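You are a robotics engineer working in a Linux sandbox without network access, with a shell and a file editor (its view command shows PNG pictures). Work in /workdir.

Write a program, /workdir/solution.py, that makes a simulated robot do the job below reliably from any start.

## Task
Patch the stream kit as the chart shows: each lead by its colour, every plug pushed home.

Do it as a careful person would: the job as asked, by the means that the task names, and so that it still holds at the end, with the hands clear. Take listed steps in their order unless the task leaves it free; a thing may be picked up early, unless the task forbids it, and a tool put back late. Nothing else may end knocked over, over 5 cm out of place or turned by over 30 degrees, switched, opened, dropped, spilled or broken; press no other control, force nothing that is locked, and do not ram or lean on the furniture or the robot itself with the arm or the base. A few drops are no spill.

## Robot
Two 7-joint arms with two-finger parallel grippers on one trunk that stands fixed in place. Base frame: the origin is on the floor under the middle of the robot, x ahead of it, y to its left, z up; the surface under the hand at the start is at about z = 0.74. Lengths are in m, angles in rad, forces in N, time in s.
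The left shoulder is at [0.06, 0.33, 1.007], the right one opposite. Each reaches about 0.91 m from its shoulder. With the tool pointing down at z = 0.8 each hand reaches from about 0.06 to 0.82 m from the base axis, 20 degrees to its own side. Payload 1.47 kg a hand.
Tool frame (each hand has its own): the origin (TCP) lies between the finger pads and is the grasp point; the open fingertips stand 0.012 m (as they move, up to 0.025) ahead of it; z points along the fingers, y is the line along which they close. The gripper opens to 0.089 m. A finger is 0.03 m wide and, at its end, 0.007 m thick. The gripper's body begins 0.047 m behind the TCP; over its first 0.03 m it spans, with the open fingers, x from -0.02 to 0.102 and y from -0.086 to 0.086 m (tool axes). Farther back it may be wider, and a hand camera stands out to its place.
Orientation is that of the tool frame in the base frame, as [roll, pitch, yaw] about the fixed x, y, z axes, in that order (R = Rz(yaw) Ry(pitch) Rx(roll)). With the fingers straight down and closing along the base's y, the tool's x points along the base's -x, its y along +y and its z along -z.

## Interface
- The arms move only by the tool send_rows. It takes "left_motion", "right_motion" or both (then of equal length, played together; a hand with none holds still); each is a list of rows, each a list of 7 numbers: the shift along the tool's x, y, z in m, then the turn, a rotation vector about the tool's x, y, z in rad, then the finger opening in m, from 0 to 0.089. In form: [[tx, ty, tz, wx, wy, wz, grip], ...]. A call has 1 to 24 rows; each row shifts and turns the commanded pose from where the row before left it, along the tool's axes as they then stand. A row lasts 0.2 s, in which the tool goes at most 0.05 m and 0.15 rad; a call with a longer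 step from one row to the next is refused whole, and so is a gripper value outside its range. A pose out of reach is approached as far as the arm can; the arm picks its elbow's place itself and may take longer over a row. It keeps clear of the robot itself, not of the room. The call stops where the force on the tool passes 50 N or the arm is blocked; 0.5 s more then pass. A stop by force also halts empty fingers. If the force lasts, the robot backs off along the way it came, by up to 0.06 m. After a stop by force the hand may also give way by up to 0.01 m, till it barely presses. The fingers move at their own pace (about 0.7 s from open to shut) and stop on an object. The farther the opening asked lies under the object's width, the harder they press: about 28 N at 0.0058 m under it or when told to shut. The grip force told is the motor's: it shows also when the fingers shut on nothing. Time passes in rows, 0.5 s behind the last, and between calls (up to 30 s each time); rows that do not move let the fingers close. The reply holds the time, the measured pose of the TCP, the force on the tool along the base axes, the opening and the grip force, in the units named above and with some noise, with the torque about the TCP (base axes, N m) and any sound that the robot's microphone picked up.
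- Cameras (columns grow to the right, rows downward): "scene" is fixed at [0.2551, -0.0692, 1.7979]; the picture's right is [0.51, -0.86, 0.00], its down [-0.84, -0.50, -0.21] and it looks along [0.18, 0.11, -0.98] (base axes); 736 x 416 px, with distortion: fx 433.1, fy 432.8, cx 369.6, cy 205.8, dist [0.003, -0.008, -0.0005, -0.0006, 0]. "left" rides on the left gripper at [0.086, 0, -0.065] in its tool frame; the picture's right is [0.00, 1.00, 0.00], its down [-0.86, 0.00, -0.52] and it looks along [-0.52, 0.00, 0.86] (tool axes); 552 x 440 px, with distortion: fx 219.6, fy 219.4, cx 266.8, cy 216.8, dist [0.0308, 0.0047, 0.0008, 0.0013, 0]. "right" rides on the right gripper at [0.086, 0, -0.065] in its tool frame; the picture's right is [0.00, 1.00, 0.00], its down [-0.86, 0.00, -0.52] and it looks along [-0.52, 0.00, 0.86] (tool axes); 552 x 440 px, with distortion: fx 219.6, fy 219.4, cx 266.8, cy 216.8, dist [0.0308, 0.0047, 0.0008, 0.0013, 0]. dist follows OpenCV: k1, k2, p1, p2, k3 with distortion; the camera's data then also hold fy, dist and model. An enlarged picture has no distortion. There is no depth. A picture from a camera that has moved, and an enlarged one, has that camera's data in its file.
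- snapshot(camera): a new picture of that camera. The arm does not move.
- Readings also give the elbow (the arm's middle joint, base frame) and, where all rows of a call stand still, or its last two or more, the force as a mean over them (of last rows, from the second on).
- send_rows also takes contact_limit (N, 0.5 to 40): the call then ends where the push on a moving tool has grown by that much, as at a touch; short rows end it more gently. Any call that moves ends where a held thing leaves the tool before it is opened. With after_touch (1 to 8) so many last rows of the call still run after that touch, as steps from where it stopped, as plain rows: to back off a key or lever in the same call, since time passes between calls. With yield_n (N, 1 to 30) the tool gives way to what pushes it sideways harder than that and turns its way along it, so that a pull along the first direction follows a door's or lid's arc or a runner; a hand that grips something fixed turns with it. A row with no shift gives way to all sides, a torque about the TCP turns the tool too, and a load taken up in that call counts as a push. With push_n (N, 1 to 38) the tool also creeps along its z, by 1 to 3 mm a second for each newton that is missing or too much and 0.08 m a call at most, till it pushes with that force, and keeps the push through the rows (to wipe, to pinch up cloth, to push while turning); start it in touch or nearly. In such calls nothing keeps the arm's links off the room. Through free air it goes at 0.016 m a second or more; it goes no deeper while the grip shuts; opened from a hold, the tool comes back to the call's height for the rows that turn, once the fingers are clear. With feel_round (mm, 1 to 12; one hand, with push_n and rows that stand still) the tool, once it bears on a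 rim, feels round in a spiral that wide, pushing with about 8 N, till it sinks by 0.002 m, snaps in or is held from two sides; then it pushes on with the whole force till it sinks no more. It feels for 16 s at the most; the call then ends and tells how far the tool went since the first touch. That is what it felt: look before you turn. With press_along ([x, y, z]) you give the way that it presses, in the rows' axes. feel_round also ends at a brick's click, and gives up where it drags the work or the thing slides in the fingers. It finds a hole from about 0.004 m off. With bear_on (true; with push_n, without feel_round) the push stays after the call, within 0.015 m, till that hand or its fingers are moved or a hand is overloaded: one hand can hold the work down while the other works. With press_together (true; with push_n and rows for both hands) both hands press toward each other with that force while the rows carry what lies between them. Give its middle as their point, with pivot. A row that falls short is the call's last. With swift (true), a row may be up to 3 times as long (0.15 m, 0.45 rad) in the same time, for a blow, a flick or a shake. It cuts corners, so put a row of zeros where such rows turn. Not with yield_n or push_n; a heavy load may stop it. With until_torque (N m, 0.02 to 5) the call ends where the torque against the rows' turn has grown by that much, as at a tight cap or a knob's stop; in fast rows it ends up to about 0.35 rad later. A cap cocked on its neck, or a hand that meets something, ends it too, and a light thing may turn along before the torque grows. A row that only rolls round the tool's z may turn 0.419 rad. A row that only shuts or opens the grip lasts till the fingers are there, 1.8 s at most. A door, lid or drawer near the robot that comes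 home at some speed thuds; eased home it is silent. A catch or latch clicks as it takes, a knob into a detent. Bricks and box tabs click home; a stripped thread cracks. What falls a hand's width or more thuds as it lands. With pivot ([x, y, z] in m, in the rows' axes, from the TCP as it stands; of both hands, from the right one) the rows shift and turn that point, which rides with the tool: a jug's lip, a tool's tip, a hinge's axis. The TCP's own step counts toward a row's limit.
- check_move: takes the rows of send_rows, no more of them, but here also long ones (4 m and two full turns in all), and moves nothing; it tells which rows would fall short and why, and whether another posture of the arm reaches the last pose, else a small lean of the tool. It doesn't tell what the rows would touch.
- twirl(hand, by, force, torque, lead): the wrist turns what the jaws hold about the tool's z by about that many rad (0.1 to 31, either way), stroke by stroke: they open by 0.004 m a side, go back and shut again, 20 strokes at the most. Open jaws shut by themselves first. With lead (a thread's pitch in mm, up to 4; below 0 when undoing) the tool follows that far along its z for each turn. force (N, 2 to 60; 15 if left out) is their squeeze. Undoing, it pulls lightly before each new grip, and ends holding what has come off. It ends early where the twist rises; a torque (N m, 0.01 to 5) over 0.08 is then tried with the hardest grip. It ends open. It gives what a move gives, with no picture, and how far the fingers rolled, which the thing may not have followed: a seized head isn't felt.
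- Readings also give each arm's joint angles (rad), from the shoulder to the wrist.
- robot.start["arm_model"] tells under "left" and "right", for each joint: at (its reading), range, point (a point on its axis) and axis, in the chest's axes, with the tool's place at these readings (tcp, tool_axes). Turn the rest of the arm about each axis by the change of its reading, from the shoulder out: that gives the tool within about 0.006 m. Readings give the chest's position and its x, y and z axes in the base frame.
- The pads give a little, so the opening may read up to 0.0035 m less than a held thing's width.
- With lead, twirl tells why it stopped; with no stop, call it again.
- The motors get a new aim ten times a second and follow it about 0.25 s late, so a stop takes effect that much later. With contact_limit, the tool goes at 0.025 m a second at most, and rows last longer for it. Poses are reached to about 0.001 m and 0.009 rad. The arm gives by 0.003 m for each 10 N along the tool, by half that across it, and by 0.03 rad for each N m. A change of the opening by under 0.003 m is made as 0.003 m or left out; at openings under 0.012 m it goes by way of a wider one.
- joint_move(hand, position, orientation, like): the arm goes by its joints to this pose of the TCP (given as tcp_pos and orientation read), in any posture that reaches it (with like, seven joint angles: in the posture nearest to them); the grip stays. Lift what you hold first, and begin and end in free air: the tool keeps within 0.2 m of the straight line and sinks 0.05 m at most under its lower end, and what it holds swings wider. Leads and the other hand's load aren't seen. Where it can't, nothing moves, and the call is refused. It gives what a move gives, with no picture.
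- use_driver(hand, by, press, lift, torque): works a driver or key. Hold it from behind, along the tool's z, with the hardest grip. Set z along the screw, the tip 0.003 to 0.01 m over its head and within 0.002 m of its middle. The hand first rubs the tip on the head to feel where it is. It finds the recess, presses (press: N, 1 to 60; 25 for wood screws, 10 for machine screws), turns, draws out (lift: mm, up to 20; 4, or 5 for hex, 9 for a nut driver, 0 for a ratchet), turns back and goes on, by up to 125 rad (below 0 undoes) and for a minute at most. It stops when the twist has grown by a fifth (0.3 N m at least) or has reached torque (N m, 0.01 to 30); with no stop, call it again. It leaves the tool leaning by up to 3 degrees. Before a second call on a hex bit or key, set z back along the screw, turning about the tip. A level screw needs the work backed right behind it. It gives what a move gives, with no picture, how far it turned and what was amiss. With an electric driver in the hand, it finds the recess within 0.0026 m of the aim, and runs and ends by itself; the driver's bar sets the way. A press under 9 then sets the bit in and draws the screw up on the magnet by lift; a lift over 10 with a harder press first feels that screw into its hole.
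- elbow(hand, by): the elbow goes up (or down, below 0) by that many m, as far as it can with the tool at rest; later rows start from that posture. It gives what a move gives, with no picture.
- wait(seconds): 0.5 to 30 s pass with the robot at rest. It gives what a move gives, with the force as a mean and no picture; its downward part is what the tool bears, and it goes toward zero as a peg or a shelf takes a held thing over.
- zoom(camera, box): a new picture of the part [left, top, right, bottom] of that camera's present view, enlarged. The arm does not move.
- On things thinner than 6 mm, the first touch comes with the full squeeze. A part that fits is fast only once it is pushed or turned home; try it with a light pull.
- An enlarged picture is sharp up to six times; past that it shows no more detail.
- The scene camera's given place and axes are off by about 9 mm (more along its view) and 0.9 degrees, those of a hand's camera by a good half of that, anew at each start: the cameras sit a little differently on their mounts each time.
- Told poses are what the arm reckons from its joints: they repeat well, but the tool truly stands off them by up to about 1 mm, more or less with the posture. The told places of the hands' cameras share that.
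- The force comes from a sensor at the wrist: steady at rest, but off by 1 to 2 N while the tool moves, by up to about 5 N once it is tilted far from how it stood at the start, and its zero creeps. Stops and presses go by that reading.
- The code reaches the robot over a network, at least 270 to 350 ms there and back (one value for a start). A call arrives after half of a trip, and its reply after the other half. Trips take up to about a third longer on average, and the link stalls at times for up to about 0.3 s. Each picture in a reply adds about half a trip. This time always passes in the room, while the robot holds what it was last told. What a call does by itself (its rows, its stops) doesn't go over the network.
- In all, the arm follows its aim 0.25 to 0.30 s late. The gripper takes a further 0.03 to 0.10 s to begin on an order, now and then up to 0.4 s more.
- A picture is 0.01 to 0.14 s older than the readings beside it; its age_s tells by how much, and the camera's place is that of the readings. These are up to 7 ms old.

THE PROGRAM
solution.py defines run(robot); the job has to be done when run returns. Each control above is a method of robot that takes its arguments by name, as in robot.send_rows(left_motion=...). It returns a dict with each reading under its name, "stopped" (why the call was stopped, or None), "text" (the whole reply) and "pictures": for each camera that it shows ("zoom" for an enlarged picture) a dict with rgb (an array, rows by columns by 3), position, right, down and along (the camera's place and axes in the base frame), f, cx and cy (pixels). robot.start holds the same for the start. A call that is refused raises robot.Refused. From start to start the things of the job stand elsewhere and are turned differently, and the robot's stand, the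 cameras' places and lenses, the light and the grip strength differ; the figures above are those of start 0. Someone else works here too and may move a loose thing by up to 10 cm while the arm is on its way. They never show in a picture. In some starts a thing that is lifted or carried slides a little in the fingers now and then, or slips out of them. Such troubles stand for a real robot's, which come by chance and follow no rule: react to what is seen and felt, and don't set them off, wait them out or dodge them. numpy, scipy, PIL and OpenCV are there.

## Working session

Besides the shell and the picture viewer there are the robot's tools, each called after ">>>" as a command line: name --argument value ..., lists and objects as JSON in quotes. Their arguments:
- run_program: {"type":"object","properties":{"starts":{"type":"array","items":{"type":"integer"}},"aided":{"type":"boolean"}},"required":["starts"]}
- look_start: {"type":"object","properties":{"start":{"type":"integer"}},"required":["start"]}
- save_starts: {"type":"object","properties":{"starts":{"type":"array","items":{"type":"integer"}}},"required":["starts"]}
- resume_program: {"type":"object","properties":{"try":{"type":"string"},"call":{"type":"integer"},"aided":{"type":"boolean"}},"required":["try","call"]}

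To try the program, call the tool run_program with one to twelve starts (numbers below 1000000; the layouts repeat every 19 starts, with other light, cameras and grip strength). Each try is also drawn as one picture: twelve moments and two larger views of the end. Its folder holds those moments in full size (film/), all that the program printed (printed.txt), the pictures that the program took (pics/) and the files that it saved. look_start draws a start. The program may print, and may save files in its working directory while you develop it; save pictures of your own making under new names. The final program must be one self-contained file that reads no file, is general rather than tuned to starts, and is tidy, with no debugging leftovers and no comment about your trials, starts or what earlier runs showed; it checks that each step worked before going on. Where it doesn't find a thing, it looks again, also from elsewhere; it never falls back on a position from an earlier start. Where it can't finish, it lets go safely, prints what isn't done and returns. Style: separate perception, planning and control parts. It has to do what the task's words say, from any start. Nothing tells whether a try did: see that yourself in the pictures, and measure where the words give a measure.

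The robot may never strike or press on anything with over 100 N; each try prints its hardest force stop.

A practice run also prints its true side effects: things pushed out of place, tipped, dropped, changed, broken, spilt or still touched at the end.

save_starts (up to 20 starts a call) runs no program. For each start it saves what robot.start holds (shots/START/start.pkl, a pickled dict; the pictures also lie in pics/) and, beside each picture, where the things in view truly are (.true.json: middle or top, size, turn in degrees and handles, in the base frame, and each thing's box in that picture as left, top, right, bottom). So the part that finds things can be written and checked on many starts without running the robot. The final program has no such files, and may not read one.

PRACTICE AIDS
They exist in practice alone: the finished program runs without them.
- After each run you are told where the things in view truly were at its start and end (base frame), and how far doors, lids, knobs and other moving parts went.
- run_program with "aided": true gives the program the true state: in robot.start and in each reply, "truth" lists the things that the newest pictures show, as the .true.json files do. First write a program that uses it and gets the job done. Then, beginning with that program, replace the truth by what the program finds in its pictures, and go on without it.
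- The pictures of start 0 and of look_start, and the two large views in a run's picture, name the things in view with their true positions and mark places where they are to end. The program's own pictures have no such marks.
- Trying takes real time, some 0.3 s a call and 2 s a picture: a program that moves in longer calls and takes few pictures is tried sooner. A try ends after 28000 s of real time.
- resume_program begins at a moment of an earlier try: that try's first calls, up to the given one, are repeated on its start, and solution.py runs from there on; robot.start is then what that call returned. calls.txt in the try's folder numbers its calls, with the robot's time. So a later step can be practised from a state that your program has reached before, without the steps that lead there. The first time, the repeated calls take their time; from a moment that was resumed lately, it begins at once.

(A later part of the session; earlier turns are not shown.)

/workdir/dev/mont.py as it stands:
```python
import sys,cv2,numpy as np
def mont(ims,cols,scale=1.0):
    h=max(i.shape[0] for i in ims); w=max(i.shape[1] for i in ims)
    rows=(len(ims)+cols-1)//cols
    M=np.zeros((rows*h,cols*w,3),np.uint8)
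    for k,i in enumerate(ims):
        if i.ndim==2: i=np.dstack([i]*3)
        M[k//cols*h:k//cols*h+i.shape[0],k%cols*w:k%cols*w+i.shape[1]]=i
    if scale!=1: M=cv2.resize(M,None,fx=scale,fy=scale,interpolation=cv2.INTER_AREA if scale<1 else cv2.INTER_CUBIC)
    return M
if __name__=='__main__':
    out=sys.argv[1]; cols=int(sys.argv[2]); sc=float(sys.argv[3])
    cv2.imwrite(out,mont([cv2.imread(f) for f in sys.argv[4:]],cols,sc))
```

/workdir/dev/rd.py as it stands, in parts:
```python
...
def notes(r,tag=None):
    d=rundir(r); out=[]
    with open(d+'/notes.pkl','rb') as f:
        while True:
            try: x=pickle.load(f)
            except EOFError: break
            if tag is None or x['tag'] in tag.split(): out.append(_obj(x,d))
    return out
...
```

```bash
cd /workdir && cat src/2_see.py src/3_hold.py
```

```text
# ======================================================================================
# Perception
# ======================================================================================

def camera_pose(picture):
    return Pose(np.array(picture["position"]), np.column_stack([picture[k] for k in ("right", "down", "along")]))


def corrected(camera, correction):
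    return Pose(camera.place(correction[:3]), camera.R @ turn(correction[3:]))


def pick_up(image, uv, outside=0.0):
    """The image's values at these pixel places, for any shape of array."""
    flat = uv.reshape(-1, 2).astype(np.float32)
    grid = np.resize(flat, (len(flat) // 1000 + 1, 1000, 2))
    values = cv2.remap(image, grid, None, cv2.INTER_LINEAR, borderValue=(outside,) * 3)
    return values.reshape(-1, *image.shape[2:])[:len(flat)].reshape(uv.shape[:-1] + image.shape[2:])


class View:
    """A picture without distortion, with the place of its camera."""

    def __init__(self, picture, correction):
        self.rgb = np.ascontiguousarray(picture["rgb"])
        self.told = camera_pose(picture)
        self.camera = corrected(self.told, correction)
        self.f = picture["f"]
        self.centre = np.array([picture["cx"], picture["cy"]])
        self._insides = {}

    def project(self, points):
        """Pixel places of the points, and the size of a pixel at each."""
        local = self.camera.local(points)
        pixel = np.maximum(local[..., 2], 0.01) / self.f
        return self.centre + local[..., :2] / pixel[..., None], pixel

    def shows(self, points, border=0):
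        uv = self.project(points)[0]
        return np.all((uv > border) & (uv < np.array(self.rgb.shape[1::-1]) - 1 - border), axis=-1)

    def onto(self, uv, z):
        """Where the rays through these pixels reach the height z."""
        rays = np.concatenate([(uv - self.centre) / self.f, np.ones_like(uv[..., :1])], -1) @ self.camera.R.T
        return self.camera.p + rays * ((z - self.camera.p[2]) / np.minimum(rays[..., 2], -0.01))[..., None]

    def mask(self, colour):
        smooth = cv2.GaussianBlur(self.rgb.astype(np.float32), (0, 0), 0.7)
        hue, saturation, value = cv2.split(cv2.cvtColor(smooth, cv2.COLOR_RGB2HSV))
        low, high, least = COLOURS[colour]
        tinted = (hue - low) % 360 < high - low
        plain = (tinted & (saturation > least) & (saturation * value > 18)).astype(np.uint8)
        window = np.ones((int(self.f / 60) * 2 + 1,) * 2, np.uint8)
        gleam = tinted & (value > 0.95 * cv2.dilate(value * plain, window))
        return plain | (cv2.morphologyEx(plain, cv2.MORPH_CLOSE, window) & gleam)

    def inside(self, colour, kit):
        """For each pixel, how many pixels deep it lies in a lead of this colour (below 0 outside).

        The encoder is as blue as the blue lead, and is blanked out where the kit is given.
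        """
        key = colour, colour == "blue" and kit is not None
        if key not in self._insides:
            mask = self.mask(colour)
            if key[1]:
                case = kit.place(box_corners([(np.array(ENCODER) + [-3, 3] * 3) * MM]))
                if self.camera.local(case)[:, 2].min() > 0.02:
                    cv2.fillConvexPoly(mask, cv2.convexHull(self.project(case)[0].astype(np.int32)), 0)
            within, without = (np.minimum(cv2.distanceTransform(m, cv2.DIST_L2, 5), 200) for m in (mask, 1 - mask))
            self._insides[key] = within - without + 0.5 - mask
        return self._insides[key]

    def depth_in(self, colour, kit, points):
        """How deep, in metres, each point appears to lie in a lead of this colour."""
        uv, pixel = self.project(points)
        return pick_up(self.inside(colour, kit), uv, outside=-10) * pixel


# ---- The kit ----

HEIGHT_WEIGHT = 3  # how much the table's given height counts, beside one sighting of a socket


def rim_outline(shape):
    """Points on the bright rim of a socket, and the outward normals there."""
    if not shape.keyed:
        normals = np.array([level(a)[:2] for a in np.arange(0, 360, 15) * DEG])
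        return 4.15 * MM * normals, normals
    sides = [((s, t), (s, 0)) for s in (-1, 1) for t in np.linspace(-0.8, 0.8, 7)]
    sides += [((t, s), (0, s)) for s in (-1, 1) for t in np.linspace(-0.8, 0.8, 5)]
    points, normals = np.array(sides).transpose(1, 0, 2)
    return points * [5.1 * MM, 6.9 * MM], normals


def find_socket(view, name, guess, reach):
    """The socket's mouth at the height of the guess, found by its rim, or None."""
    if not view.shows(guess, border=12):
        return None
    cell, across = 0.15 * MM, 0.8 * MM
    n, pad = int(reach / cell), int(9 * MM / cell)
    offsets = np.arange(-n - pad, n + pad + 1) * cell
    ground = guess + np.stack(np.meshgrid(offsets, offsets, [0.0], indexing="ij"), -1)[:, :, 0]
    grey = np.log(view.rgb.mean(2, dtype=np.float32) + 20)
    patch = cv2.remap(grey, view.project(ground)[0].astype(np.float32), None, cv2.INTER_CUBIC,
                      borderMode=cv2.BORDER_REPLICATE)
    patch = cv2.GaussianBlur(patch, (0, 0), 1.0)

    def moved(by):
        return cv2.getRectSubPix(patch, (2 * n + 1,) * 2, tuple(map(float, n + pad + by[::-1] / cell)))

    points, normals = rim_outline(shape_for(name))
    ridge = 0
    for point, normal in zip(points, normals):
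        on, outer, inner = moved(point), moved(point + across * normal), moved(point - across * normal)
        ridge += (np.tanh((on - np.maximum(outer, inner)) / 0.04) + (on - (outer + inner) / 2) / 2) / len(points)
    i, j = np.unravel_index(ridge.argmax(), ridge.shape)
    say('      socket', name, round(float(ridge[i, j]), 2), (np.array([i, j]) - n) * cell / MM)  #D
    if ridge[i, j] < 0.4 or min(i, j) < 2 or max(i, j) > 2 * n - 2:
        return None
    peak = [i + summit(*ridge[i - 1:i + 2, j]), j + summit(*ridge[i, j - 1:j + 2]), n]
    return guess + (np.array(peak) - n) * cell


def summit(before, top, after):
    """Where, between its neighbours, the parabola through three values peaks."""
    return 0.5 * (before - after) / np.minimum(before - 2 * top + after, -1e-9)


def encoder_guesses(view, top):
    """Rough places of ENCODER IN, from blue patches of about the encoder's size, the likeliest first."""
    cell = 2 * MM
    offsets = np.arange(-0.4, 0.4, cell)
    ground = np.stack(np.meshgrid(view.camera.p[0] + offsets, view.camera.p[1] + offsets, [top],
                                  indexing="ij"), -1)[:, :, 0]
    blue = pick_up(view.mask("blue"), view.project(ground)[0])
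    blue = cv2.morphologyEx(blue, cv2.MORPH_OPEN, np.ones((4, 4), np.uint8))
    blue = cv2.morphologyEx(blue, cv2.MORPH_CLOSE, np.ones((15, 15), np.uint8))
    blue = cv2.morphologyEx(blue, cv2.MORPH_OPEN, np.ones((21, 21), np.uint8))
    count, labels = cv2.connectedComponents(blue)
    patches = sorted((ground[labels == i] for i in range(1, count)), key=len, reverse=True)
    middle = np.array(ENCODER).reshape(3, 2).mean(1) * [MM, MM, 0]
    return [patch.mean(0) - middle for patch in patches if len(patch) * cell ** 2 < 0.025]


def adjust(sightings, kit):
    """The kit's place and the camera's correction that best explain the (view, socket, spot) sightings."""
    rays = [unit(view.camera.local(spot)) for view, _, spot in sightings]

    def unpack(x):
        return Kit(kit.p + x[:3], kit.R @ turn(x[3] * UP)), x[4:]

    def misses(x):
        trial, correction = unpack(x)
        off = [np.cross(corrected(view.told, correction).local(trial.socket(name)), ray)
               for (view, name, _), ray in zip(sightings, rays)]
        return np.concatenate([*off, 0.01 * x, [HEIGHT_WEIGHT * (trial.table - TABLE_HEIGHT)]]) / MM

    return unpack(least_squares(misses, np.zeros(10), loss="soft_l1", f_scale=0.3, x_scale=MM).x)


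def pinpoint(views, name, guess):
    """The socket's mouth where the rays from these views meet, drawn a little toward the guess."""
    weight, total, seen = np.eye(3), guess.copy(), 0
    for view in views:
        spot = find_socket(view, name, guess, 4 * MM)
        if spot is not None:
            ray = unit(spot - view.camera.p)
            across = 30 * (np.eye(3) - np.outer(ray, ray))
            weight, total, seen = weight + across, total + across @ spot, seen + 1
    return np.linalg.solve(weight, total), seen


# ---- Leads ----

def in_work_zone(kit, points):
    """Whether a lead can be there: before or on the devices, not in them and not behind them."""
    local = kit.local(points)
    near = (local[:, 0] > -0.40) & (local[:, 0] < 0.045) & (local[:, 1] > -0.55) & (local[:, 1] < 0.95)
    return near & (box_distance(local, np.array(KIT_SOLIDS) * MM) > 0)


def from_posts(kit, filled, points):
    """How far the points are from the plugs that stand in these sockets."""
    posts = [Plug("", kit.socket(name), UP).distance(points, 0, 45 * MM) for name in filled]
    return np.min(posts + [np.ones(points.shape[:-1])], 0)


def spine_pixels(view, colour, kit):
    """Pixels along the middle of everything of this colour, with their depth inside it."""
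    inside = view.inside(colour, kit)
    rows, columns = np.nonzero((inside > 0.9) & (inside > cv2.dilate(inside, np.ones((3, 3))) - 0.45))
    return np.column_stack([columns, rows]).astype(float), inside[rows, columns]


def thick_spots(view, colour, kit, filled):
    """Rough places of this colour's loose plugs from one view, as though they lay on the table."""
    uv, depth = spine_pixels(view, colour, kit)
    points = view.onto(uv, kit.table + GRIP_RADIUS)
    radii = depth * view.project(points)[1]
    local = kit.local(points)
    keep = (radii > 4.3 * MM) & (radii < 16 * MM) & (local[:, 0] < 0.055) & (local[:, 0] > -0.45)
    keep &= from_posts(kit, filled, view.onto(uv, kit.p[2] + 20 * MM)) > 16 * MM
    return spread(points[keep], radii[keep], 25 * MM)


def spread(points, merits, apart):
    """The best points that keep this far from each other."""
    kept = []
    for point in points[np.argsort(-merits)]:
        if all(np.linalg.norm(point - other) > apart for other in kept):
            kept.append(point)
    return kept


def trace(views, colour, kit):
    """Points on this colour's lead, with its radius there, where the views agree on the height."""
    heights = np.r_[np.arange(2, 30, 1.5), np.arange(30, 210, 2.0)] * MM
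    found = []
    for view in views:
        uv, depth = spine_pixels(view, colour, kit)
        every = max(2, len(uv) // 600)
        uv, depth = uv[::every], depth[::every]
        if not len(uv):
            continue
        points = view.onto(uv[:, None], kit.table + heights)
        radii = depth[:, None] * view.project(points)[1]
        votes = [np.clip(other.depth_in(colour, kit, points) / radii + 0.3, 0, 1.3)
                 for other in views if other is not view]
        needed = np.where((heights < 14 * MM) | (len(views) < 3), 0.95, 1.6)
        merit = np.where(sum(votes) > needed, sum(votes) - 2 * heights, 0)
        rows, best = np.arange(len(uv)), merit.argmax(1)
        found.append(np.column_stack([points[rows, best], radii[rows, best]])[merit[rows, best] > 0])
    found = np.concatenate(found + [np.zeros((0, 4))])
    found = found[in_work_zone(kit, found[:, :3]) & (found[:, 3] > 1 * MM) & (found[:, 3] < 16 * MM)]
    return found[:, :3], found[:, 3]


def plug_stencil(shape):
    """Places (along, across, toward the camera) with weights: above 0 where the plug shows its colour."""
    end = shape.coloured / MM
    wide = 10.3 if shape.keyed else 9.0
    stations = np.linspace(3, end - 3, 5)
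    groups = [
        (0.30, [(s, side, 4.5) for s in stations for side in (-6, 6)]),
        (0.10, [(s, side, 6.5) for s in (2.5, end / 2, end - 1.5) for side in (-3, 3)]),
        (0.12, [(s, 0, 0) for s in (-4, -7, -10, -14)]),
        (-0.22, [(s, side, 0) for s in stations for side in (-wide, wide)]),
        (-0.08, [(-4.5, side, 0) for side in (-7, 7)]),
        (-0.08, [(end + 2, side, 6.5) for side in (-3, 3)]),
        (-0.10, [(end + s, 0, 3) for s in (5, 8, 12)])]
    places = np.array([place for _, group in groups for place in group]) * MM
    return places, np.array([weight / len(group) for weight, group in groups for _ in group])


def plug_match(view, colour, kit, rears, axes):
    """How well a plug at each of these poses explains the view, from -1 to 1."""
    places, weights = plug_stencil(shape_of(colour))
    across = unit(np.cross(axes, view.camera.p - rears))
    frames = np.stack([axes, across, np.cross(across, axes)], 1)
    return np.tanh(view.depth_in(colour, kit, rears[:, None] + places @ frames) / (1.0 * MM)) @ weights


def climb(merit, start, spreads, rounds=9):
    """The arguments near the start with the highest merit, by ever narrower random sampling."""
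    random = np.random.default_rng(0)
    best, cover = np.array(start, float), np.diag(np.square(spreads))
    for _ in range(rounds):
        trials = random.multivariate_normal(best, cover, 240)
        elite = trials[np.argsort(-merit(trials))[:24]]
        cover = 0.3 * cover + 0.7 * (elite - best).T @ (elite - best) / len(elite)
        best = elite.mean(0)
    return best, merit(best[None])[0]


def fit_plug(views, kit, guess, shift, rise, swing):
    """The plug near the guess that suits the views best; it may shift, rise and swing by about so much."""
    half = guess.shape.coloured / 2
    across = unit(np.cross(UP + [1e-3, 0, 0], guess.axis))
    swings = np.array([across, np.cross(guess.axis, across)])

    def poses(x):
        axes = unit(guess.axis + x[:, 3:] @ swings)
        return guess.middle + x[:, :3] - half * axes, axes

    def merit(x):
        rears, axes = poses(x)
        lowest = rears[:, 2] + np.minimum(axes[:, 2] * GRIP_LENGTH, 0) - GRIP_RADIUS * np.hypot(*axes.T[:2])
        sunk = np.maximum(kit.table - 0.5 * MM - lowest, 0) / (20 * MM)
        return np.mean([plug_match(view, guess.colour, kit, rears, axes) for view in views], 0) - sunk

    best, score = climb(merit, np.zeros(5), [shift, shift, rise, swing, swing * rise / shift])
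    rears, axes = poses(best[None])
    return Plug(guess.colour, rears[0], axes[0], score)


def settled(views, kit, plug):
    """The plug lying flat on the table, if that suits the views as well."""
    axis, middle = level(azimuth_of(plug.axis)), plug.middle * [1, 1, 0] + (kit.table + GRIP_RADIUS) * UP
    flat = fit_plug(views, kit, Plug(plug.colour, middle - axis * plug.shape.coloured / 2, axis), 1 * MM, 0, 0.03)
    return flat if flat.score > plug.score - 0.012 else plug


def find_plugs(views, colour, kit, points, radii):
    """The plugs of one colour, grown from the thick places of its traced lead."""
    half = shape_of(colour).coloured / 2
    axes = np.array([np.cos(e) * level(a) + np.sin(e) * UP
                     for e in np.array([0, -25, 25, -55, 55, -80, 80]) * DEG for a in np.arange(0, 360, 10) * DEG])
    axes, behind = np.tile(axes, (5, 1)), np.repeat(half + np.linspace(-7, 7, 5) * MM, len(axes))
    thick = radii > 4.3 * MM
    fits = []
    for seed in spread(points[thick], np.minimum(radii[thick], 7 * MM) - 0.05 * points[thick, 2], 9 * MM)[:14]:
        if any(plug.score > 0.65 and plug.distance(seed, 0, 2 * half) < 6 * MM for plug in fits):
            continue
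        rears = seed - behind[:, None] * axes
        best = np.argmax(sum(plug_match(view, colour, kit, rears, axes) for view in views))
        forward = Plug(colour, rears[best], axes[best])
        backward = Plug(colour, forward.at(2 * half), -forward.axis)
        fits += [fit_plug(views, kit, guess, 3 * MM, 3 * MM, 0.15) for guess in (forward, backward)]
    plugs = []
    for plug in sorted(fits, key=lambda fit: -fit.score):
        if plug.score > 0.4 and all(other.distance(plug.middle, 0, 2 * half) > 11 * MM for other in plugs):
            plugs.append(plug)
    return [settled(views, kit, plug) for plug in plugs[:2]]


class Survey:
    """The loose plugs and the cords that some views of one place show."""

    def __init__(self, views, kit, filled):
        self.views, self.kit = views, kit
        self.plugs, self.cords = [], {}
        for colour in COLOURS:
            points, radii = trace(views, colour, kit)
            free = from_posts(kit, filled, points) > 14 * MM
            for plug in find_plugs(views, colour, kit, points[free], radii[free]):
                if from_posts(kit, filled, plug.middle) > 14 * MM:
                    self.plugs.append(plug)
                    points = points[plug.distance(points, -8 * MM, GRIP_LENGTH) > 10 * MM]
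            self.cords[colour] = points[np.unique(np.round(points / (2 * MM)), axis=0, return_index=True)[1]]

    def cord_behind(self, plug, step):
        """Evenly spaced points along the plug's cord, as far as it can be followed."""
        cord, path, course = self.cords[plug.colour], [plug.at(-BOOT_LENGTH)], -plug.axis
        while len(path) * step < CORD_LENGTH / 2:
            offsets = cord - path[-1]
            distances = np.linalg.norm(offsets, axis=1)
            ahead = (distances > step / 2) & (distances < 4 * step) & (offsets @ course > 0.72 * distances)
            if not ahead.any():
                break
            onward = unit(offsets[ahead & (distances < distances[ahead].min() + step)].mean(0))
            path.append(path[-1] + step * onward)
            course = unit(course + 1.5 * onward)


def standing_plug(view, socket, colour):
    """The plug that stands in this socket, or None."""
    def poses(x):
        axes = unit(x * [1, 1, 0] - UP)
        return socket - axes * (GRIP_LENGTH + x[:, 2:]), axes

    def merit(x):
        return plug_match(view, colour, None, *poses(x)) - 6 * np.square(x[:, :2]).sum(1)

    upright = np.arange(-2, 28)[:, None] * MM * UP
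    best, score = climb(merit, upright[merit(upright).argmax()], [0.03, 0.03, 1.5 * MM])
    rears, axes = poses(best[None])
    say('      standing', colour, round(score, 2), best * [57, 57, 1000])  #D
    return Plug(colour, rears[0], axes[0], score) if score > 0.35 else None


def cords_across(view, kit, socket):
    """The colours of the cords that lie where a plug would meet the top around this socket."""
    ring = socket + CORD_RADIUS * UP + 9.5 * MM * np.array([level(a) for a in np.arange(0, 360, 10) * DEG])
    return [colour for colour in COLOURS if np.sum(view.depth_in(colour, kit, ring) > 0.3 * MM) > 1]


# ---- The plug in the fingers ----

PINCH = 7 * MM  # where along a plug the pads hold it
BLOOM = 1.5 * MM  # a lit plug looks about this much nearer than it is


def held_edges(shape, nose_width):
    """A plug's edges as places (along, across, toward the camera): those that run along it, and those across."""
    def sides(first, last, n):
        return [np.linspace(np.multiply(first, [1, side, 1]), np.multiply(last, [1, side, 1]), n) for side in (-1, 1)]

    def bar(s, half, out, n):
        return np.linspace((s, -half, out), (s, half, out), n)

    def arc(s, radius, span, n):
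        angles = np.linspace(-span, span, n) * DEG
        return np.column_stack([np.full(n, s), radius * np.sin(angles), radius * np.cos(angles)])

    along = sides((-1, 4.11, 0), (-9, 2.99, 0), 7)
    across = [arc(-10, 2.85, 80, 7)]
    if shape.keyed:
        w, t = nose_width / 2, (sum(NOSE) - nose_width) / 2
        along += sides((34, w, t), (40, w, t), 7) + sides((24, 7.3, 6.7), (28, 7.3, 6.7), 4)
        across += [bar(29.6, 4, 6.7, 9), bar(43, w - 2.2, t - 1.8, 9), *sides((0, 4.9, 0), (0, 6, 0), 3)]
    else:
        along += sides((35, 3.175, 0), (56, 3.175, 0), 8) + sides((23, 7.3, 0.4), (29, 7.3, 0.4), 4)
        across += [arc(24, 7.4, 45, 9), arc(30, 7.3, 45, 7), arc(60, 1.9, 40, 9), *sides((0, 4.9, 4), (0, 6, 2), 3)]
    return np.concatenate(along) * MM, np.concatenate(across) * MM


def edge_maps(view, blur):
    """How sharp the upright and the level edges of the picture are, each relative to its surroundings."""
    maps = []
    for dx, dy in ((1, 0), (0, 1)):
        smooth = cv2.GaussianBlur(view.rgb.astype(np.float32), (0, 0), sigmaX=blur if dx else 2.5,
                                  sigmaY=blur if dy else 2.5)
        slope = np.linalg.norm(cv2.Sobel(smooth, cv2.CV_32F, dx, dy, ksize=1), axis=2) * blur
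        maps.append(slope / (cv2.dilate(slope, np.ones((1 + 16 * dy, 1 + 16 * dx))) + 4))
    return maps


def measure_held(shots, guess):
    """The held plug in the tool frame, and whether a keyed nose has its wide side across the jaws.

    The shots are (view, hand's pose). They tell little about the plug's distance and slant, so these
    stay as guessed unless the plug has clearly slipped.
    """
    side = np.array([0.0, 1.0, 0.0])
    axis = unit(guess.axis * [1, 0, 1])
    frame = np.array([axis, side, np.cross(side, axis)])
    spreads = np.array([10 * MM, 0.7 * MM, 5 * MM, 1.5 * DEG, 20 * DEG])
    maps = {blur: [edge_maps(view, blur) for view, _ in shots] for blur in (2.0, 0.8)}

    def poses(x):
        axes = unit(axis + x[:, 3:] @ frame[1:])
        return guess.at(PINCH) * [1, 0, 1] + x[:, :3] @ frame - PINCH * axes, axes

    def merit(x, blur, edges):
        rears, axes = poses(x)
        across = unit(side - axes[:, 1:2] * axes)
        frames = np.stack([axes, across, np.cross(across, axes)], 1)
        sharpness = [pick_up(image, view.project(hand.place(rears[:, None] + places @ frames))[0]).mean(1)
                     for (view, hand), images in zip(shots, maps[blur]) for image, places in zip(images, edges)]
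        return np.mean(sharpness, 0) - 0.015 * np.square(x / spreads).sum(1)

    def fit(nose_width, slipped):
        edges = held_edges(guess.shape, nose_width)
        grid = np.array(list(product(np.arange(-14, 14.1, 0.5) * MM, np.array([-0.6, 0, 0.6]) * MM,
                                     np.arange(-6, 8.1, 2) * MM if slipped else [0], [0],
                                     np.arange(-30, 30.1, 2) * DEG if slipped else [0])))
        x = grid[merit(grid, 2.0, edges).argmax()]
        steps = np.array([0.4 * MM, 0.2 * MM, (0.01 + slipped) * 0.8 * MM, 0.5 * DEG, (0.01 + slipped) * DEG])
        for blur in maps:
            x, score = climb(lambda trials: merit(trials, blur, edges), x, blur * steps, 10)
        say('      fit', slipped, nose_width, round(score, 2), (x / [MM, MM, MM, DEG, DEG]).round(1))  #D
        if slipped:
            x[2] -= BLOOM
            score -= 0.1 if abs(x[2]) > 4 * MM or abs(x[4]) > 9 * DEG else 1
        rears, axes = poses(x[None])
        return Plug(guess.colour, rears[0], axes[0], score), nose_width == max(NOSE)

    fits = [fit(*case) for case in product(NOSE if guess.shape.keyed else NOSE[:1], (False, True))]
    return max(fits, key=lambda option: option[0].score)
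```

```bash
cd /workdir && cat dev/plan.py dev/rd.py dev/dbg.py dev/log.sh dev/show.py dev/sub.py dev/exp.sh; ls runs | tail -30; ls dev
```

```text
import sys,time; sys.path.insert(0,'/workdir/dev')
from rd import *
np.set_printoptions(precision=3,suppress=True,linewidth=200)
r=sys.argv[1]
st=notes(r,'start')[0]['start']
chest=Pose(np.array(st['chest position']),np.array(st['chest axes']).T)
chains={s:Chain(st['arm_model'][s],chest) for s in('right','left')}
post={s:np.array(st[s+'_joint angles']) for s in chains}
ims=[]
for arg in sys.argv[2:]:
    n,name=arg.split(':'); name=[k for k in SOCKET_Y if k.endswith(name)][0]
    x=[x for x in notes(r,'survey') if x['n']==int(n)][0]
    filled=x.get('seated') or x.get('filled') or set()
    t=time.time(); sv=Survey(x['survey'].views,x['kit'],filled); t1=time.time()
    colour=[c for c in PATCH_CHART if name in PATCH_CHART[c]][0]
    plugs=[p for p in sv.plugs if p.colour==colour]
    print(n,name,[(p.colour,p.middle,round(azimuth_of(p.axis)/DEG),round(np.arcsin(p.axis[2])/DEG),round(p.score,2)) for p in plugs])
    plans=Planner(sv,Bench(sv.kit,filled),name,chains,post).plans(plugs,first_end(plugs,None),bool(os.environ.get('WIDE')),[])
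    print('  times',round(t1-t,1),round(time.time()-t1,1),len(plans))
    for p in plans[:4]:
        print('  ',p.side,round(p.cost,2),round(p.grasp.cost,2),'spot',p.grasp.spot,'slack',p.grasp.slack,'open',round(p.grasp.opening,3),'R',p.grasp.shut.R[:,2],None if p.place is None else (p.place.middle,round(azimuth_of(p.place.axis)/DEG)),p.posture)
    for v in sv.views[:2]:
        im=bgr(v)
        for p in sv.plugs: draw_plug(im,v,p)
        for p in plugs:
            for q in v.project(sv.cord_behind(p,0.008))[0]: cv2.circle(im,tuple(q.astype(int)),1,(0,0,0),-1)
        if plans:
            g=plans[0].grasp; b=hand_boxes(g.opening)[0]
            for sgn in (1,-1):
                c=np.array([(b[0],sgn*b[2],b[5]),(b[1],sgn*b[2],b[5]),(b[1],sgn*b[3],b[5]),(b[0],sgn*b[3],b[5])])
                cv2.polylines(im,[v.project(g.entry.place(c))[0].astype(np.int32)],True,(255,0,255),1)
            if plans[0].place is not None: draw_plug(im,v,plans[0].place,(0,0,255))
        ims.append(im)
save('a',ims,4,0.87)
import pickle,sys,glob,cv2,numpy as np,os
sys.path.insert(0,'/workdir/dev')
import sol
from sol import *
from mont import mont
def rundir(r):
    r=str(r)
    if '.' in r:
        a,b=r.split('.'); return f'/workdir/runs/{int(a):03d}_start{b}'
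    return glob.glob(f'/workdir/runs/{int(r):03d}_*')[0]
import functools
@functools.lru_cache(None)
def picmap(d):
    ns=[int(l.split()[0]) for l in open(d+'/calls.txt') if l.split()[-1]=='zoom']
    fs=sorted(glob.glob(d+'/pics/*_zoom.png'),key=lambda f:int(os.path.basename(f).split('_')[0]))
    assert len(ns)==len(fs),(len(ns),len(fs))
    for k in [int(l[1:].split()[0]) for l in open(d+'/dbg.txt') if 'REFUSED' in l]: ns=[n+(n>=k) for n in ns]
    return dict(zip(ns,fs))
def _obj(x,d):
    if isinstance(x,list): return [_obj(i,d) for i in x]
    if isinstance(x,dict):
        c=x.get('_'); f={k:_obj(v,d) for k,v in x.items() if k!='_'}
        if c=='View':
            v=View.__new__(View); v.__dict__.update(f); v._insides={}; v.path=picmap(d)[x['n']]; return v
        if c=='Survey':
            s=Survey.__new__(Survey); s.__dict__.update(f); return s
        if c and hasattr(sol,c):
            o=getattr(sol,c).__new__(getattr(sol,c)); o.__dict__.update(f); return o
        return f
    return x
def _ga(self,name):
    if name=='rgb':
        self.rgb=np.ascontiguousarray(cv2.imread(self.path)[:,:,::-1]); return self.rgb
View.__getattr__=_ga
def notes(r,tag=None):
    d=rundir(r); out=[]
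    with open(d+'/notes.pkl','rb') as f:
        while True:
            try: x=pickle.load(f)
            except EOFError: break
            if tag is None or x['tag'] in tag.split(): out.append(_obj(x,d))
    return out
def bgr(v,text='',gain=1):
    im=np.ascontiguousarray(v.rgb[:,:,::-1]).copy()
    if gain!=1: im=(255*(im/255.)**(1/gain)).astype(np.uint8)
    cv2.putText(im,f'{v.n} {text}',(5,18),0,0.6,(255,255,255),2); cv2.putText(im,f'{v.n} {text}',(5,18),0,0.6,(0,0,0),1)
    return im
def save(name,ims,cols=3,scale=1): cv2.imwrite(f'/workdir/v/{name}.png',mont(ims,cols,scale))
def draw_plug(im,v,p,col=(255,255,255)):
    a,b,c=v.project(np.array([p.rear,p.at(0.03),p.tip]))[0]
    cv2.line(im,tuple(a.astype(int)),tuple(c.astype(int)),col,1); cv2.circle(im,tuple(a.astype(int)),3,col,1); cv2.circle(im,tuple(b.astype(int)),2,(0,0,0),1)
import pickle, numpy as np, cv2, time, io, dataclasses, traceback
np.set_printoptions(precision=4, suppress=True, linewidth=200)
STATE=dict(n=0,t=0.0,truth=None,pic=0)
_log=None; _txt=None
def _plain(x):
    c=type(x).__name__
    if c=='View':
        return dict(_='View',n=x.n,told=_plain(x.told),camera=_plain(x.camera),f=x.f,centre=x.centre)
    if c=='Survey':
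        return dict(_='Survey',views=_plain(x.views),plugs=_plain(x.plugs),cords=x.cords)
    if c=='Arm': return x.side
    if dataclasses.is_dataclass(x) and not isinstance(x,type):
        return dict(_=c,**{f.name:_plain(getattr(x,f.name)) for f in dataclasses.fields(x)})
    if isinstance(x,(list,tuple)): return [_plain(i) for i in x]
    if isinstance(x,dict): return {k:_plain(v) for k,v in x.items()}
    return x
def note(tag,**kw):
    if _log is not None:
        pickle.dump(dict(tag=tag,n=STATE['n'],t=STATE['t'],truth=STATE['truth'],**_plain(kw)),_log); _log.flush()
QUIET=[True]
def say(*a):
    if _txt is not None:
        print(f"[{STATE['n']:3d} {STATE['t']:6.1f}]",*a,file=_txt); _txt.flush()
    elif not QUIET[0]: print(*a)
class Proxy:
    def __init__(s,robot):
        global _log,_txt
        s._r=robot; s.start=robot.start; s.Refused=robot.Refused
        _log=open('notes.pkl','wb'); _txt=open('dbg.txt','w')
        note('start',start={k:v for k,v in robot.start.items() if k!='pictures'})
    def __getattr__(s,name):
        f=getattr(s._r,name)
        def call(**kw):
            STATE['n']+=1
            try: rep=f(**kw)
            except s._r.Refused as e:
                say('   refused',name,e); STATE['n']-=1; raise
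            STATE['t']=rep.get('t',STATE['t'])
            if rep.get('pictures') : STATE['truth']=rep.get('truth')
            for p in rep.get('pictures',{}).values(): p['n']=STATE['n']
            if name in('send_rows','joint_move'): pickle.dump(dict(tag='call',n=STATE['n'],name=name,kw=kw,rep={k:v for k,v in rep.items() if k not in('pictures','truth','text')}),_log)
            if name in('send_rows','joint_move'):
                h=kw.get('hand') or ('left' if 'left_motion' in kw else 'right')
                extra=[l for l in rep['text'].split('\n') if not l.startswith(('left_','right_','chest','t:','left joints','right joints'))]
                say('         .',name[:5],h[0],rep[h+'_tcp_pos'],'F',rep[h+'_ft_force'],'w',rep[h+'_width'],'q',np.round(rep[h+'_joint angles'],2).tolist(),[e[:110] for e in extra] or '')
            elif name=='check_move' and 'every row' not in rep['text']: say('         . check',rep['text'][:300])
            return rep
        return call
#!/bin/bash
# usage: log.sh run_start [from] [to]
grep -v '         \. [sj]' /workdir/runs/$1/dbg.txt | grep -v '      socket' | grep -v '      fit' | grep -v '   push' | grep -v '      standing' | sed 's/^\[ */[/' | awk -v a=${2:-0} -v b=${3:-99999} '{n=substr($1,2)+0; if(n>=a && n<=b) print}' | cut -c1-${W:-200}
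import sys; sys.path.insert(0,'/workdir/dev')
from rd import *
r=sys.argv[1]; pm=picmap(rundir(r)); ims=[]
gain=float(os.environ.get('G',1.3))
for n in sys.argv[2:]:
    n=int(n); k=max(i for i in pm if i<=n)
    im=cv2.imread(pm[k]); im=(255*(im/255.)**(1/gain)).astype(np.uint8)
    cv2.putText(im,f'{r} {k}',(5,18),0,0.6,(255,255,255),2); cv2.putText(im,f'{r} {k}',(5,18),0,0.6,(0,0,0),1)
    ims.append(im)
save(os.environ.get('O','a'),ims,int(os.environ.get('C',3)),float(os.environ.get('S',0.9)))
def sub(path, old, new):
    s=open(path).read()
    assert s.count(old)==1,(path,old,s.count(old))
    open(path,'w').write(s.replace(old,new))
def between(path, first, last, new):
    """replace from `first` up to (not including) `last`"""
    s=open(path).read()
    assert s.count(first)==1,(first,s.count(first))
    i=s.index(first); j=s.index(last,i+1) if last else len(s)
    open(path,'w').write(s[:i]+new+s[j:])
A,S,H,P,C=[f'/workdir/src/{n}.py' for n in ('1_head','2_see','3_hold','4_plan','5_ctrl')]
#!/bin/bash
# usage: exp.sh file  -> solution.py = sources + experiment
cd /workdir; cat src/[1-9]_*.py > dev/sol.py; cat dev/sol.py $1 > solution.py; python3 -c "import ast;ast.parse(open('/workdir/solution.py').read())" && echo ok
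006_start0
007_start0
008_start0
009_start0
010_start0
011_start0
012_start0
013_start0
014_start0
015_start0
016_start0
017_start0
018_start0
019_start0
020_start0
021_start0
022_start1
022_start2
022_start3
022_start4
023_start1
023_start10
023_start11
023_start2
023_start3
023_start5
023_start6
023_start7
023_start8
023_start9
__pycache__
base.py
build.sh
dbg.py
exp.sh
geo1.py
geo2.py
geo3.py
geo4.py
held.py
heldcheck.py
kin2.py
log.sh
mont.py
plan.py
purple.py
rd.py
show.py
sock.py
sol.py
stops.py
sub.py
t1.py
wrench.py
```

```bash
cd /workdir && for s in 1 3 5 8 9; do echo == $s; grep -n "ENCODER NET" runs/023_start$s/dbg.txt | grep ===== | head -3; awk '/===== ENCODER NET/{f=1} /===== ENCODER IN/{f=0} f' runs/023_start$s/dbg.txt | grep -v socket | grep -v '  fit' | grep -v push | grep -E "PLAN|carry|held|check|SURVEY|entered|JUDGE" | cut -c1-260; done
```

```text
== 1
194:[131  256.5] ===== ENCODER NET
[139  266.6] SURVEY [ 0.4438 -0.2947  0.7501] [('purple', [0.446, -0.273, 0.748], 116, 0, 0.96)]
[139  266.6] PLAN right plug only [ 0.4458 -0.2731  0.7476] width 0.015 slack 0.0 open 0.033 angle 30 cost 0.1 0.29 [-0.19  0.34 -0.15  1.93  0.71  1.73 -2.58] None
[148  285.8]    held 0.67 True dtip [0.3 0.1 0.3] dang -0.0
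[149  285.8]    carry 180 3.01
[156  307.6]    held 0.61 True dtip [ 0.6  0.4 -0.2] dang 0.0
[163  321.4]    entered 0 0.0
[171  335.7]    JUDGE ENCODER NET 0.91 0.3
== 3
216:[158  327.1] ===== ENCODER NET
[166  336.9] SURVEY [ 0.3724 -0.2164  0.7501] [('purple', [0.372, -0.191, 0.748], 125, 0, 0.96)]
[166  336.9] PLAN right plug only [ 0.3719 -0.1907  0.7476] width 0.015 slack 0.0 open 0.033 angle 30 cost 0.1 0.43 [ 1.67 -1.14 -1.58  2.25 -0.14  1.33 -1.75] None
[175  355.9]    held 0.66 True dtip [0.3 0.7 0.3] dang -0.0
[176  355.9]    carry 180 3.0
[183  378.9]    held 0.6 True dtip [0.4 0.5 0.3] dang 0.1
[190  392.8]    entered 0 0.0
[199  409.1]    JUDGE ENCODER NET 0.95 -0.2
== 5
228:[172  368.2] ===== ENCODER NET
[180  377.3] SURVEY [ 0.4316 -0.3139  0.7501] [('purple', [0.428, -0.282, 0.748], 121, 0, 0.95)]
[180  377.3] PLAN right plug only [ 0.4278 -0.2818  0.7476] width 0.015 slack 0.0 open 0.033 angle 30 cost 0.1 0.29 [-0.25  0.34 -0.08  1.92  0.63  1.77 -2.62] None
[189  395.5]    held 0.67 True dtip [ 0.2  0.3 -0. ] dang 0.0
[190  395.5]    carry 180 3.0
[197  418.6]    held 0.52 True dtip [ 0.3 -0.4  0.3] dang -0.0
[204  432.5]    entered 0 0.0
[213  449.8]    JUDGE ENCODER NET 0.95 0.5
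== 8
204:[139  266.4] ===== ENCODER NET
[147  276.6] SURVEY [ 0.4035 -0.3492  0.7501] [('purple', [0.401, -0.318, 0.748], 114, 0, 0.96)]
[147  276.6] PLAN right plug only [ 0.4012 -0.318   0.7476] width 0.015 slack 0.0 open 0.038 angle 30 cost 0.89 0.99 [ 1.24 -1.1  -1.57  2.3  -0.11  1.27 -1.75] None
[156  295.4]    held 0.63 True dtip [1.2 0.6 1.8] dang -0.0
[157  295.4]    carry 180 3.0
[164  316.9]    held 0.54 True dtip [ 1.1 -0.   1.5] dang 0.0
[171  330.4]    entered 0 0.0
[179  344.2]    JUDGE ENCODER NET 0.95 0.6
== 9
268:[213  477.2] ===== ENCODER NET
[221  487.2] SURVEY [ 0.3235 -0.4102  0.7502] [('green', [0.277, -0.379, 0.748], 151, 0, 0.93), ('purple', [0.322, -0.378, 0.748], 107, 0, 0.91)]
[221  487.2] PLAN right plug only [ 0.3221 -0.3781  0.7477] width 0.015 slack 0.0 open 0.027 angle 30 cost 1.82 1.83 [ 1.06 -1.1  -1.55  2.27 -0.16  1.57 -1.89] None
[230  506.2]    held 0.76 False dtip [-0.5  1.1 -1.5] dang 0.1
[231  506.2]    carry 90 0.0
[237  526.2]    held 0.56 False dtip [-0.5  0.8 -1.6] dang 0.0
[244  540.1]    entered 0 0.0
[250  550.3]    JUDGE ENCODER NET 0.93 0.7
```

```bash
cd /workdir && awk '/===== ENCODER NET/{f=1} /===== ENCODER IN/{f=0} f' runs/023_start1/dbg.txt | grep -v '   socket' | grep -v '  fit' | cut -c1-220 | head -70; python3 - <<'E'
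import sys; sys.path.insert(0,'dev')
from rd import *
st=notes('23.2','start')[0]['start']
for s in ('right','left'):
    print(s); print(np.array(st['arm_model'][s]['range']).round(2).tolist())
E
```

```text
[131  256.5] ===== ENCODER NET
[132  259.3]          . joint r [0.4392, -0.29, 1.028] F [-0.1, -0.7, 0.1] w 0.0196 q [0.43, -0.36, -0.38, 2.22, 0.06, 1.25, -1.51] 
[134  261.1]          . joint r [0.4889, -0.305, 1.0072] F [-0.1, -0.4, 0.2] w 0.0196 q [0.29, -0.16, -0.19, 2.09, -0.09, 1.21, -1.44] 
[136  263.3]          . joint r [0.3204, -0.3672, 0.9759] F [0.3, -0.6, 0.5] w 0.0196 q [0.15, -0.76, -0.37, 2.62, -0.06, 1.28, -1.66] 
[138  266.6]          . joint r [0.4866, -0.4472, 0.9574] F [-0.1, -0.6, 0.1] w 0.0196 q [-0.08, 0.12, -0.44, 1.97, 0.52, 1.39, -2.28] 
[139  266.6] SURVEY [ 0.4438 -0.2947  0.7501] [('purple', [0.446, -0.273, 0.748], 116, 0, 0.96)]
[139  266.6] PLAN right plug only [ 0.4458 -0.2731  0.7476] width 0.015 slack 0.0 open 0.033 angle 30 cost 0.1 0.29 [-0.19  0.34 -0.15  1.93  0.71  1.73 -2.58] None
[140  269.8]          . joint r [0.4539, -0.291, 0.9266] F [0.2, -0.7, -0.5] w 0.0196 q [-0.21, 0.34, -0.13, 1.93, 0.71, 1.73, -2.57] 
[142  277.1]          . send_ r [0.4544, -0.2895, 0.8026] F [-0.1, -0.7, -0.4] w 0.0324 q [-0.21, 0.58, -0.09, 1.95, 0.73, 1.52, -2.73] 
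[143  277.1]    relook 0.96 moved [-0.0524  0.8973 -0.0025] 0.2
[144  279.4]          . send_ r [0.4541, -0.2897, 0.7836] F [-0.5, -0.7, -0.1] w 0.0324 q [-0.22, 0.62, -0.09, 1.94, 0.73, 1.49, -2.76] 
[145  281.1]          . send_ r [0.4544, -0.2893, 0.7672] F [-0.1, -0.7, -0.1] w 0.0324 q [-0.22, 0.67, -0.08, 1.93, 0.74, 1.47, -2.78] 
[146  282.3]          . send_ r [0.4545, -0.2891, 0.7676] F [0.3, -0.4, 0.5] w 0.0152 q [-0.22, 0.67, -0.08, 1.93, 0.74, 1.47, -2.77] 
[147  285.8]          . send_ r [0.4541, -0.2895, 0.8272] F [-0.2, -0.5, -0.4] w 0.0152 q [-0.23, 0.53, -0.08, 1.96, 0.71, 1.56, -2.7] 
[148  285.8]    held 0.67 True dtip [0.3 0.1 0.3] dang -0.0
[149  285.8]    carry 180 3.01
[150  300.8]          . send_ r [0.5532, -0.1928, 0.8805] F [-0.6, -0.3, 0.0] w 0.0152 q [-0.09, 0.06, 0.32, 2.43, -0.76, 0.2, -2.2] 
[151  303.1]          . send_ r [0.5675, -0.1729, 0.8617] F [-0.4, -0.3, 0.2] w 0.0152 q [-0.04, 0.17, 0.29, 2.34, -0.93, 0.21, -2.02] 
[154  306.1]          . send_ r [0.5931, -0.1726, 0.8545] F [-0.2, -0.2, 0.0] w 0.0152 q [-0.08, 0.26, 0.33, 2.25, -0.97, 0.23, -2.02] 
[155  307.6]          . send_ r [0.5918, -0.1714, 0.8441] F [-0.2, 0.1, 0.3] w 0.0152 q [-0.05, 0.28, 0.3, 2.24, -1.04, 0.22, -1.95] 
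[156  307.6]    held 0.61 True dtip [ 0.6  0.4 -0.2] dang 0.0
[157  310.6]          . send_ r [0.5781, -0.1727, 0.8373] F [-0.2, -0.1, 0.3] w 0.0152 q [-0.03, 0.27, 0.27, 2.28, -1.11, 0.2, -1.87] 
[158  312.4]          . send_ r [0.5783, -0.1723, 0.8323] F [-0.5, -0.3, 0.3] w 0.0152 q [-0.02, 0.28, 0.25, 2.27, -1.15, 0.19, -1.85] ['stopped in row 5 (right hand): the force on the tool changed by as much as was aske
[159  314.5]          . send_ r [0.5783, -0.1722, 0.8322] F [-2.5, -1.2, 5.4] w 0.0152 q [-0.01, 0.28, 0.25, 2.27, -1.16, 0.19, -1.83] 
[159  314.5]    tip [ 0.4 -0.3  0. ] [-2.3 -1.3  5.1]
[160  315.8]          . send_ r [0.5783, -0.1724, 0.8349] F [-0.3, -0.2, 0.0] w 0.0152 q [-0.02, 0.27, 0.26, 2.27, -1.14, 0.19, -1.85] 
[161  317.5]          . send_ r [0.5933, -0.172, 0.8375] F [-0.3, -0.2, -0.2] w 0.0152 q [-0.04, 0.3, 0.28, 2.23, -1.07, 0.21, -1.92] 
[162  319.3]          . send_ r [0.5924, -0.1723, 0.829] F [0.6, 0.0, -2.0] w 0.0152 q [-0.02, 0.32, 0.26, 2.22, -1.12, 0.2, -1.87] ['stopped in row 5 (right hand): the force on the tool changed by as much as was asked; 
[163  321.4]          . send_ r [0.5927, -0.1719, 0.8263] F [-3.4, -1.6, 4.6] w 0.0152 q [-0.01, 0.33, 0.24, 2.22, -1.15, 0.19, -1.85] 
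[163  321.4]    tip [-0.3  0.3 -6. ] [-3.2 -1.7  4.3]
[163  321.4]    entered 0 0.0
[164  323.5]          . send_ r [0.5923, -0.1721, 0.8217] F [-5.2, -1.5, 9.7] w 0.0152 q [0.0, 0.34, 0.22, 2.22, -1.2, 0.18, -1.8] 
[164  323.5]    push 13 0 [-5.  -1.6  9.4] 6.4 False
[165  325.5]          . send_ r [0.5919, -0.1719, 0.8208] F [-3.7, -1.4, 12.7] w 0.0152 q [0.02, 0.34, 0.21, 2.21, -1.23, 0.17, -1.76] 
[165  325.5]    push 13 0 [-3.5 -1.5 12.4] 5.5 False
[166  327.6]          . send_ r [0.5916, -0.1722, 0.8188] F [-4.3, -1.4, 18.5] w 0.0152 q [0.03, 0.35, 0.19, 2.21, -1.27, 0.17, -1.73] ['heard: snap']
[166  327.6]    push 18 0 [-4.1 -1.5 18.2] 3.5 True
[167  329.7]          . send_ r [0.5918, -0.1726, 0.819] F [6.2, 3.0, 1.0] w 0.0152 q [0.02, 0.35, 0.2, 2.21, -1.24, 0.16, -1.76] 
[168  331.8]          . send_ r [0.5918, -0.1725, 0.819] F [2.5, 1.8, 1.9] w 0.0152 q [0.02, 0.35, 0.2, 2.21, -1.24, 0.16, -1.76] 
[169  333.2]          . send_ r [0.5895, -0.1733, 0.8166] F [-0.1, 0.3, 0.0] w 0.02 q [0.01, 0.35, 0.21, 2.22, -1.22, 0.18, -1.78] 
[170  335.7]          . send_ r [0.5625, -0.1735, 0.8378] F [-0.2, -0.2, 0.1] w 0.02 q [-0.01, 0.22, 0.25, 2.33, -1.14, 0.18, -1.84] 
[171  335.7]       standing purple 0.91 [-0.1022 -2.351   0.3307]
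[171  335.7]    JUDGE ENCODER NET 0.91 0.3
[172  339.4]          . send_ r [0.5414, -0.1737, 0.8886] F [-0.2, -0.1, 0.1] w 0.02 q [-0.08, 0.02, 0.36, 2.44, -0.73, 0.22, -2.18] 
[173  343.0]          . send_ r [0.5416, -0.1733, 0.9493] F [-0.2, 0.0, 0.0] w 0.02 q [-0.01, -0.12, 0.35, 2.42, -0.36, 0.36, -2.49] 
right
[[-3.05, 3.05], [-2.02, 2.06], [-3.05, 3.05], [-0.05, 3.16], [-3.05, 3.05], [-1.66, 3.11], [-3.05, 3.05]]
left
[[-3.05, 3.05], [-2.02, 2.06], [-3.05, 3.05], [-0.05, 3.16], [-3.05, 3.05], [-1.66, 3.11], [-3.05, 3.05]]
```

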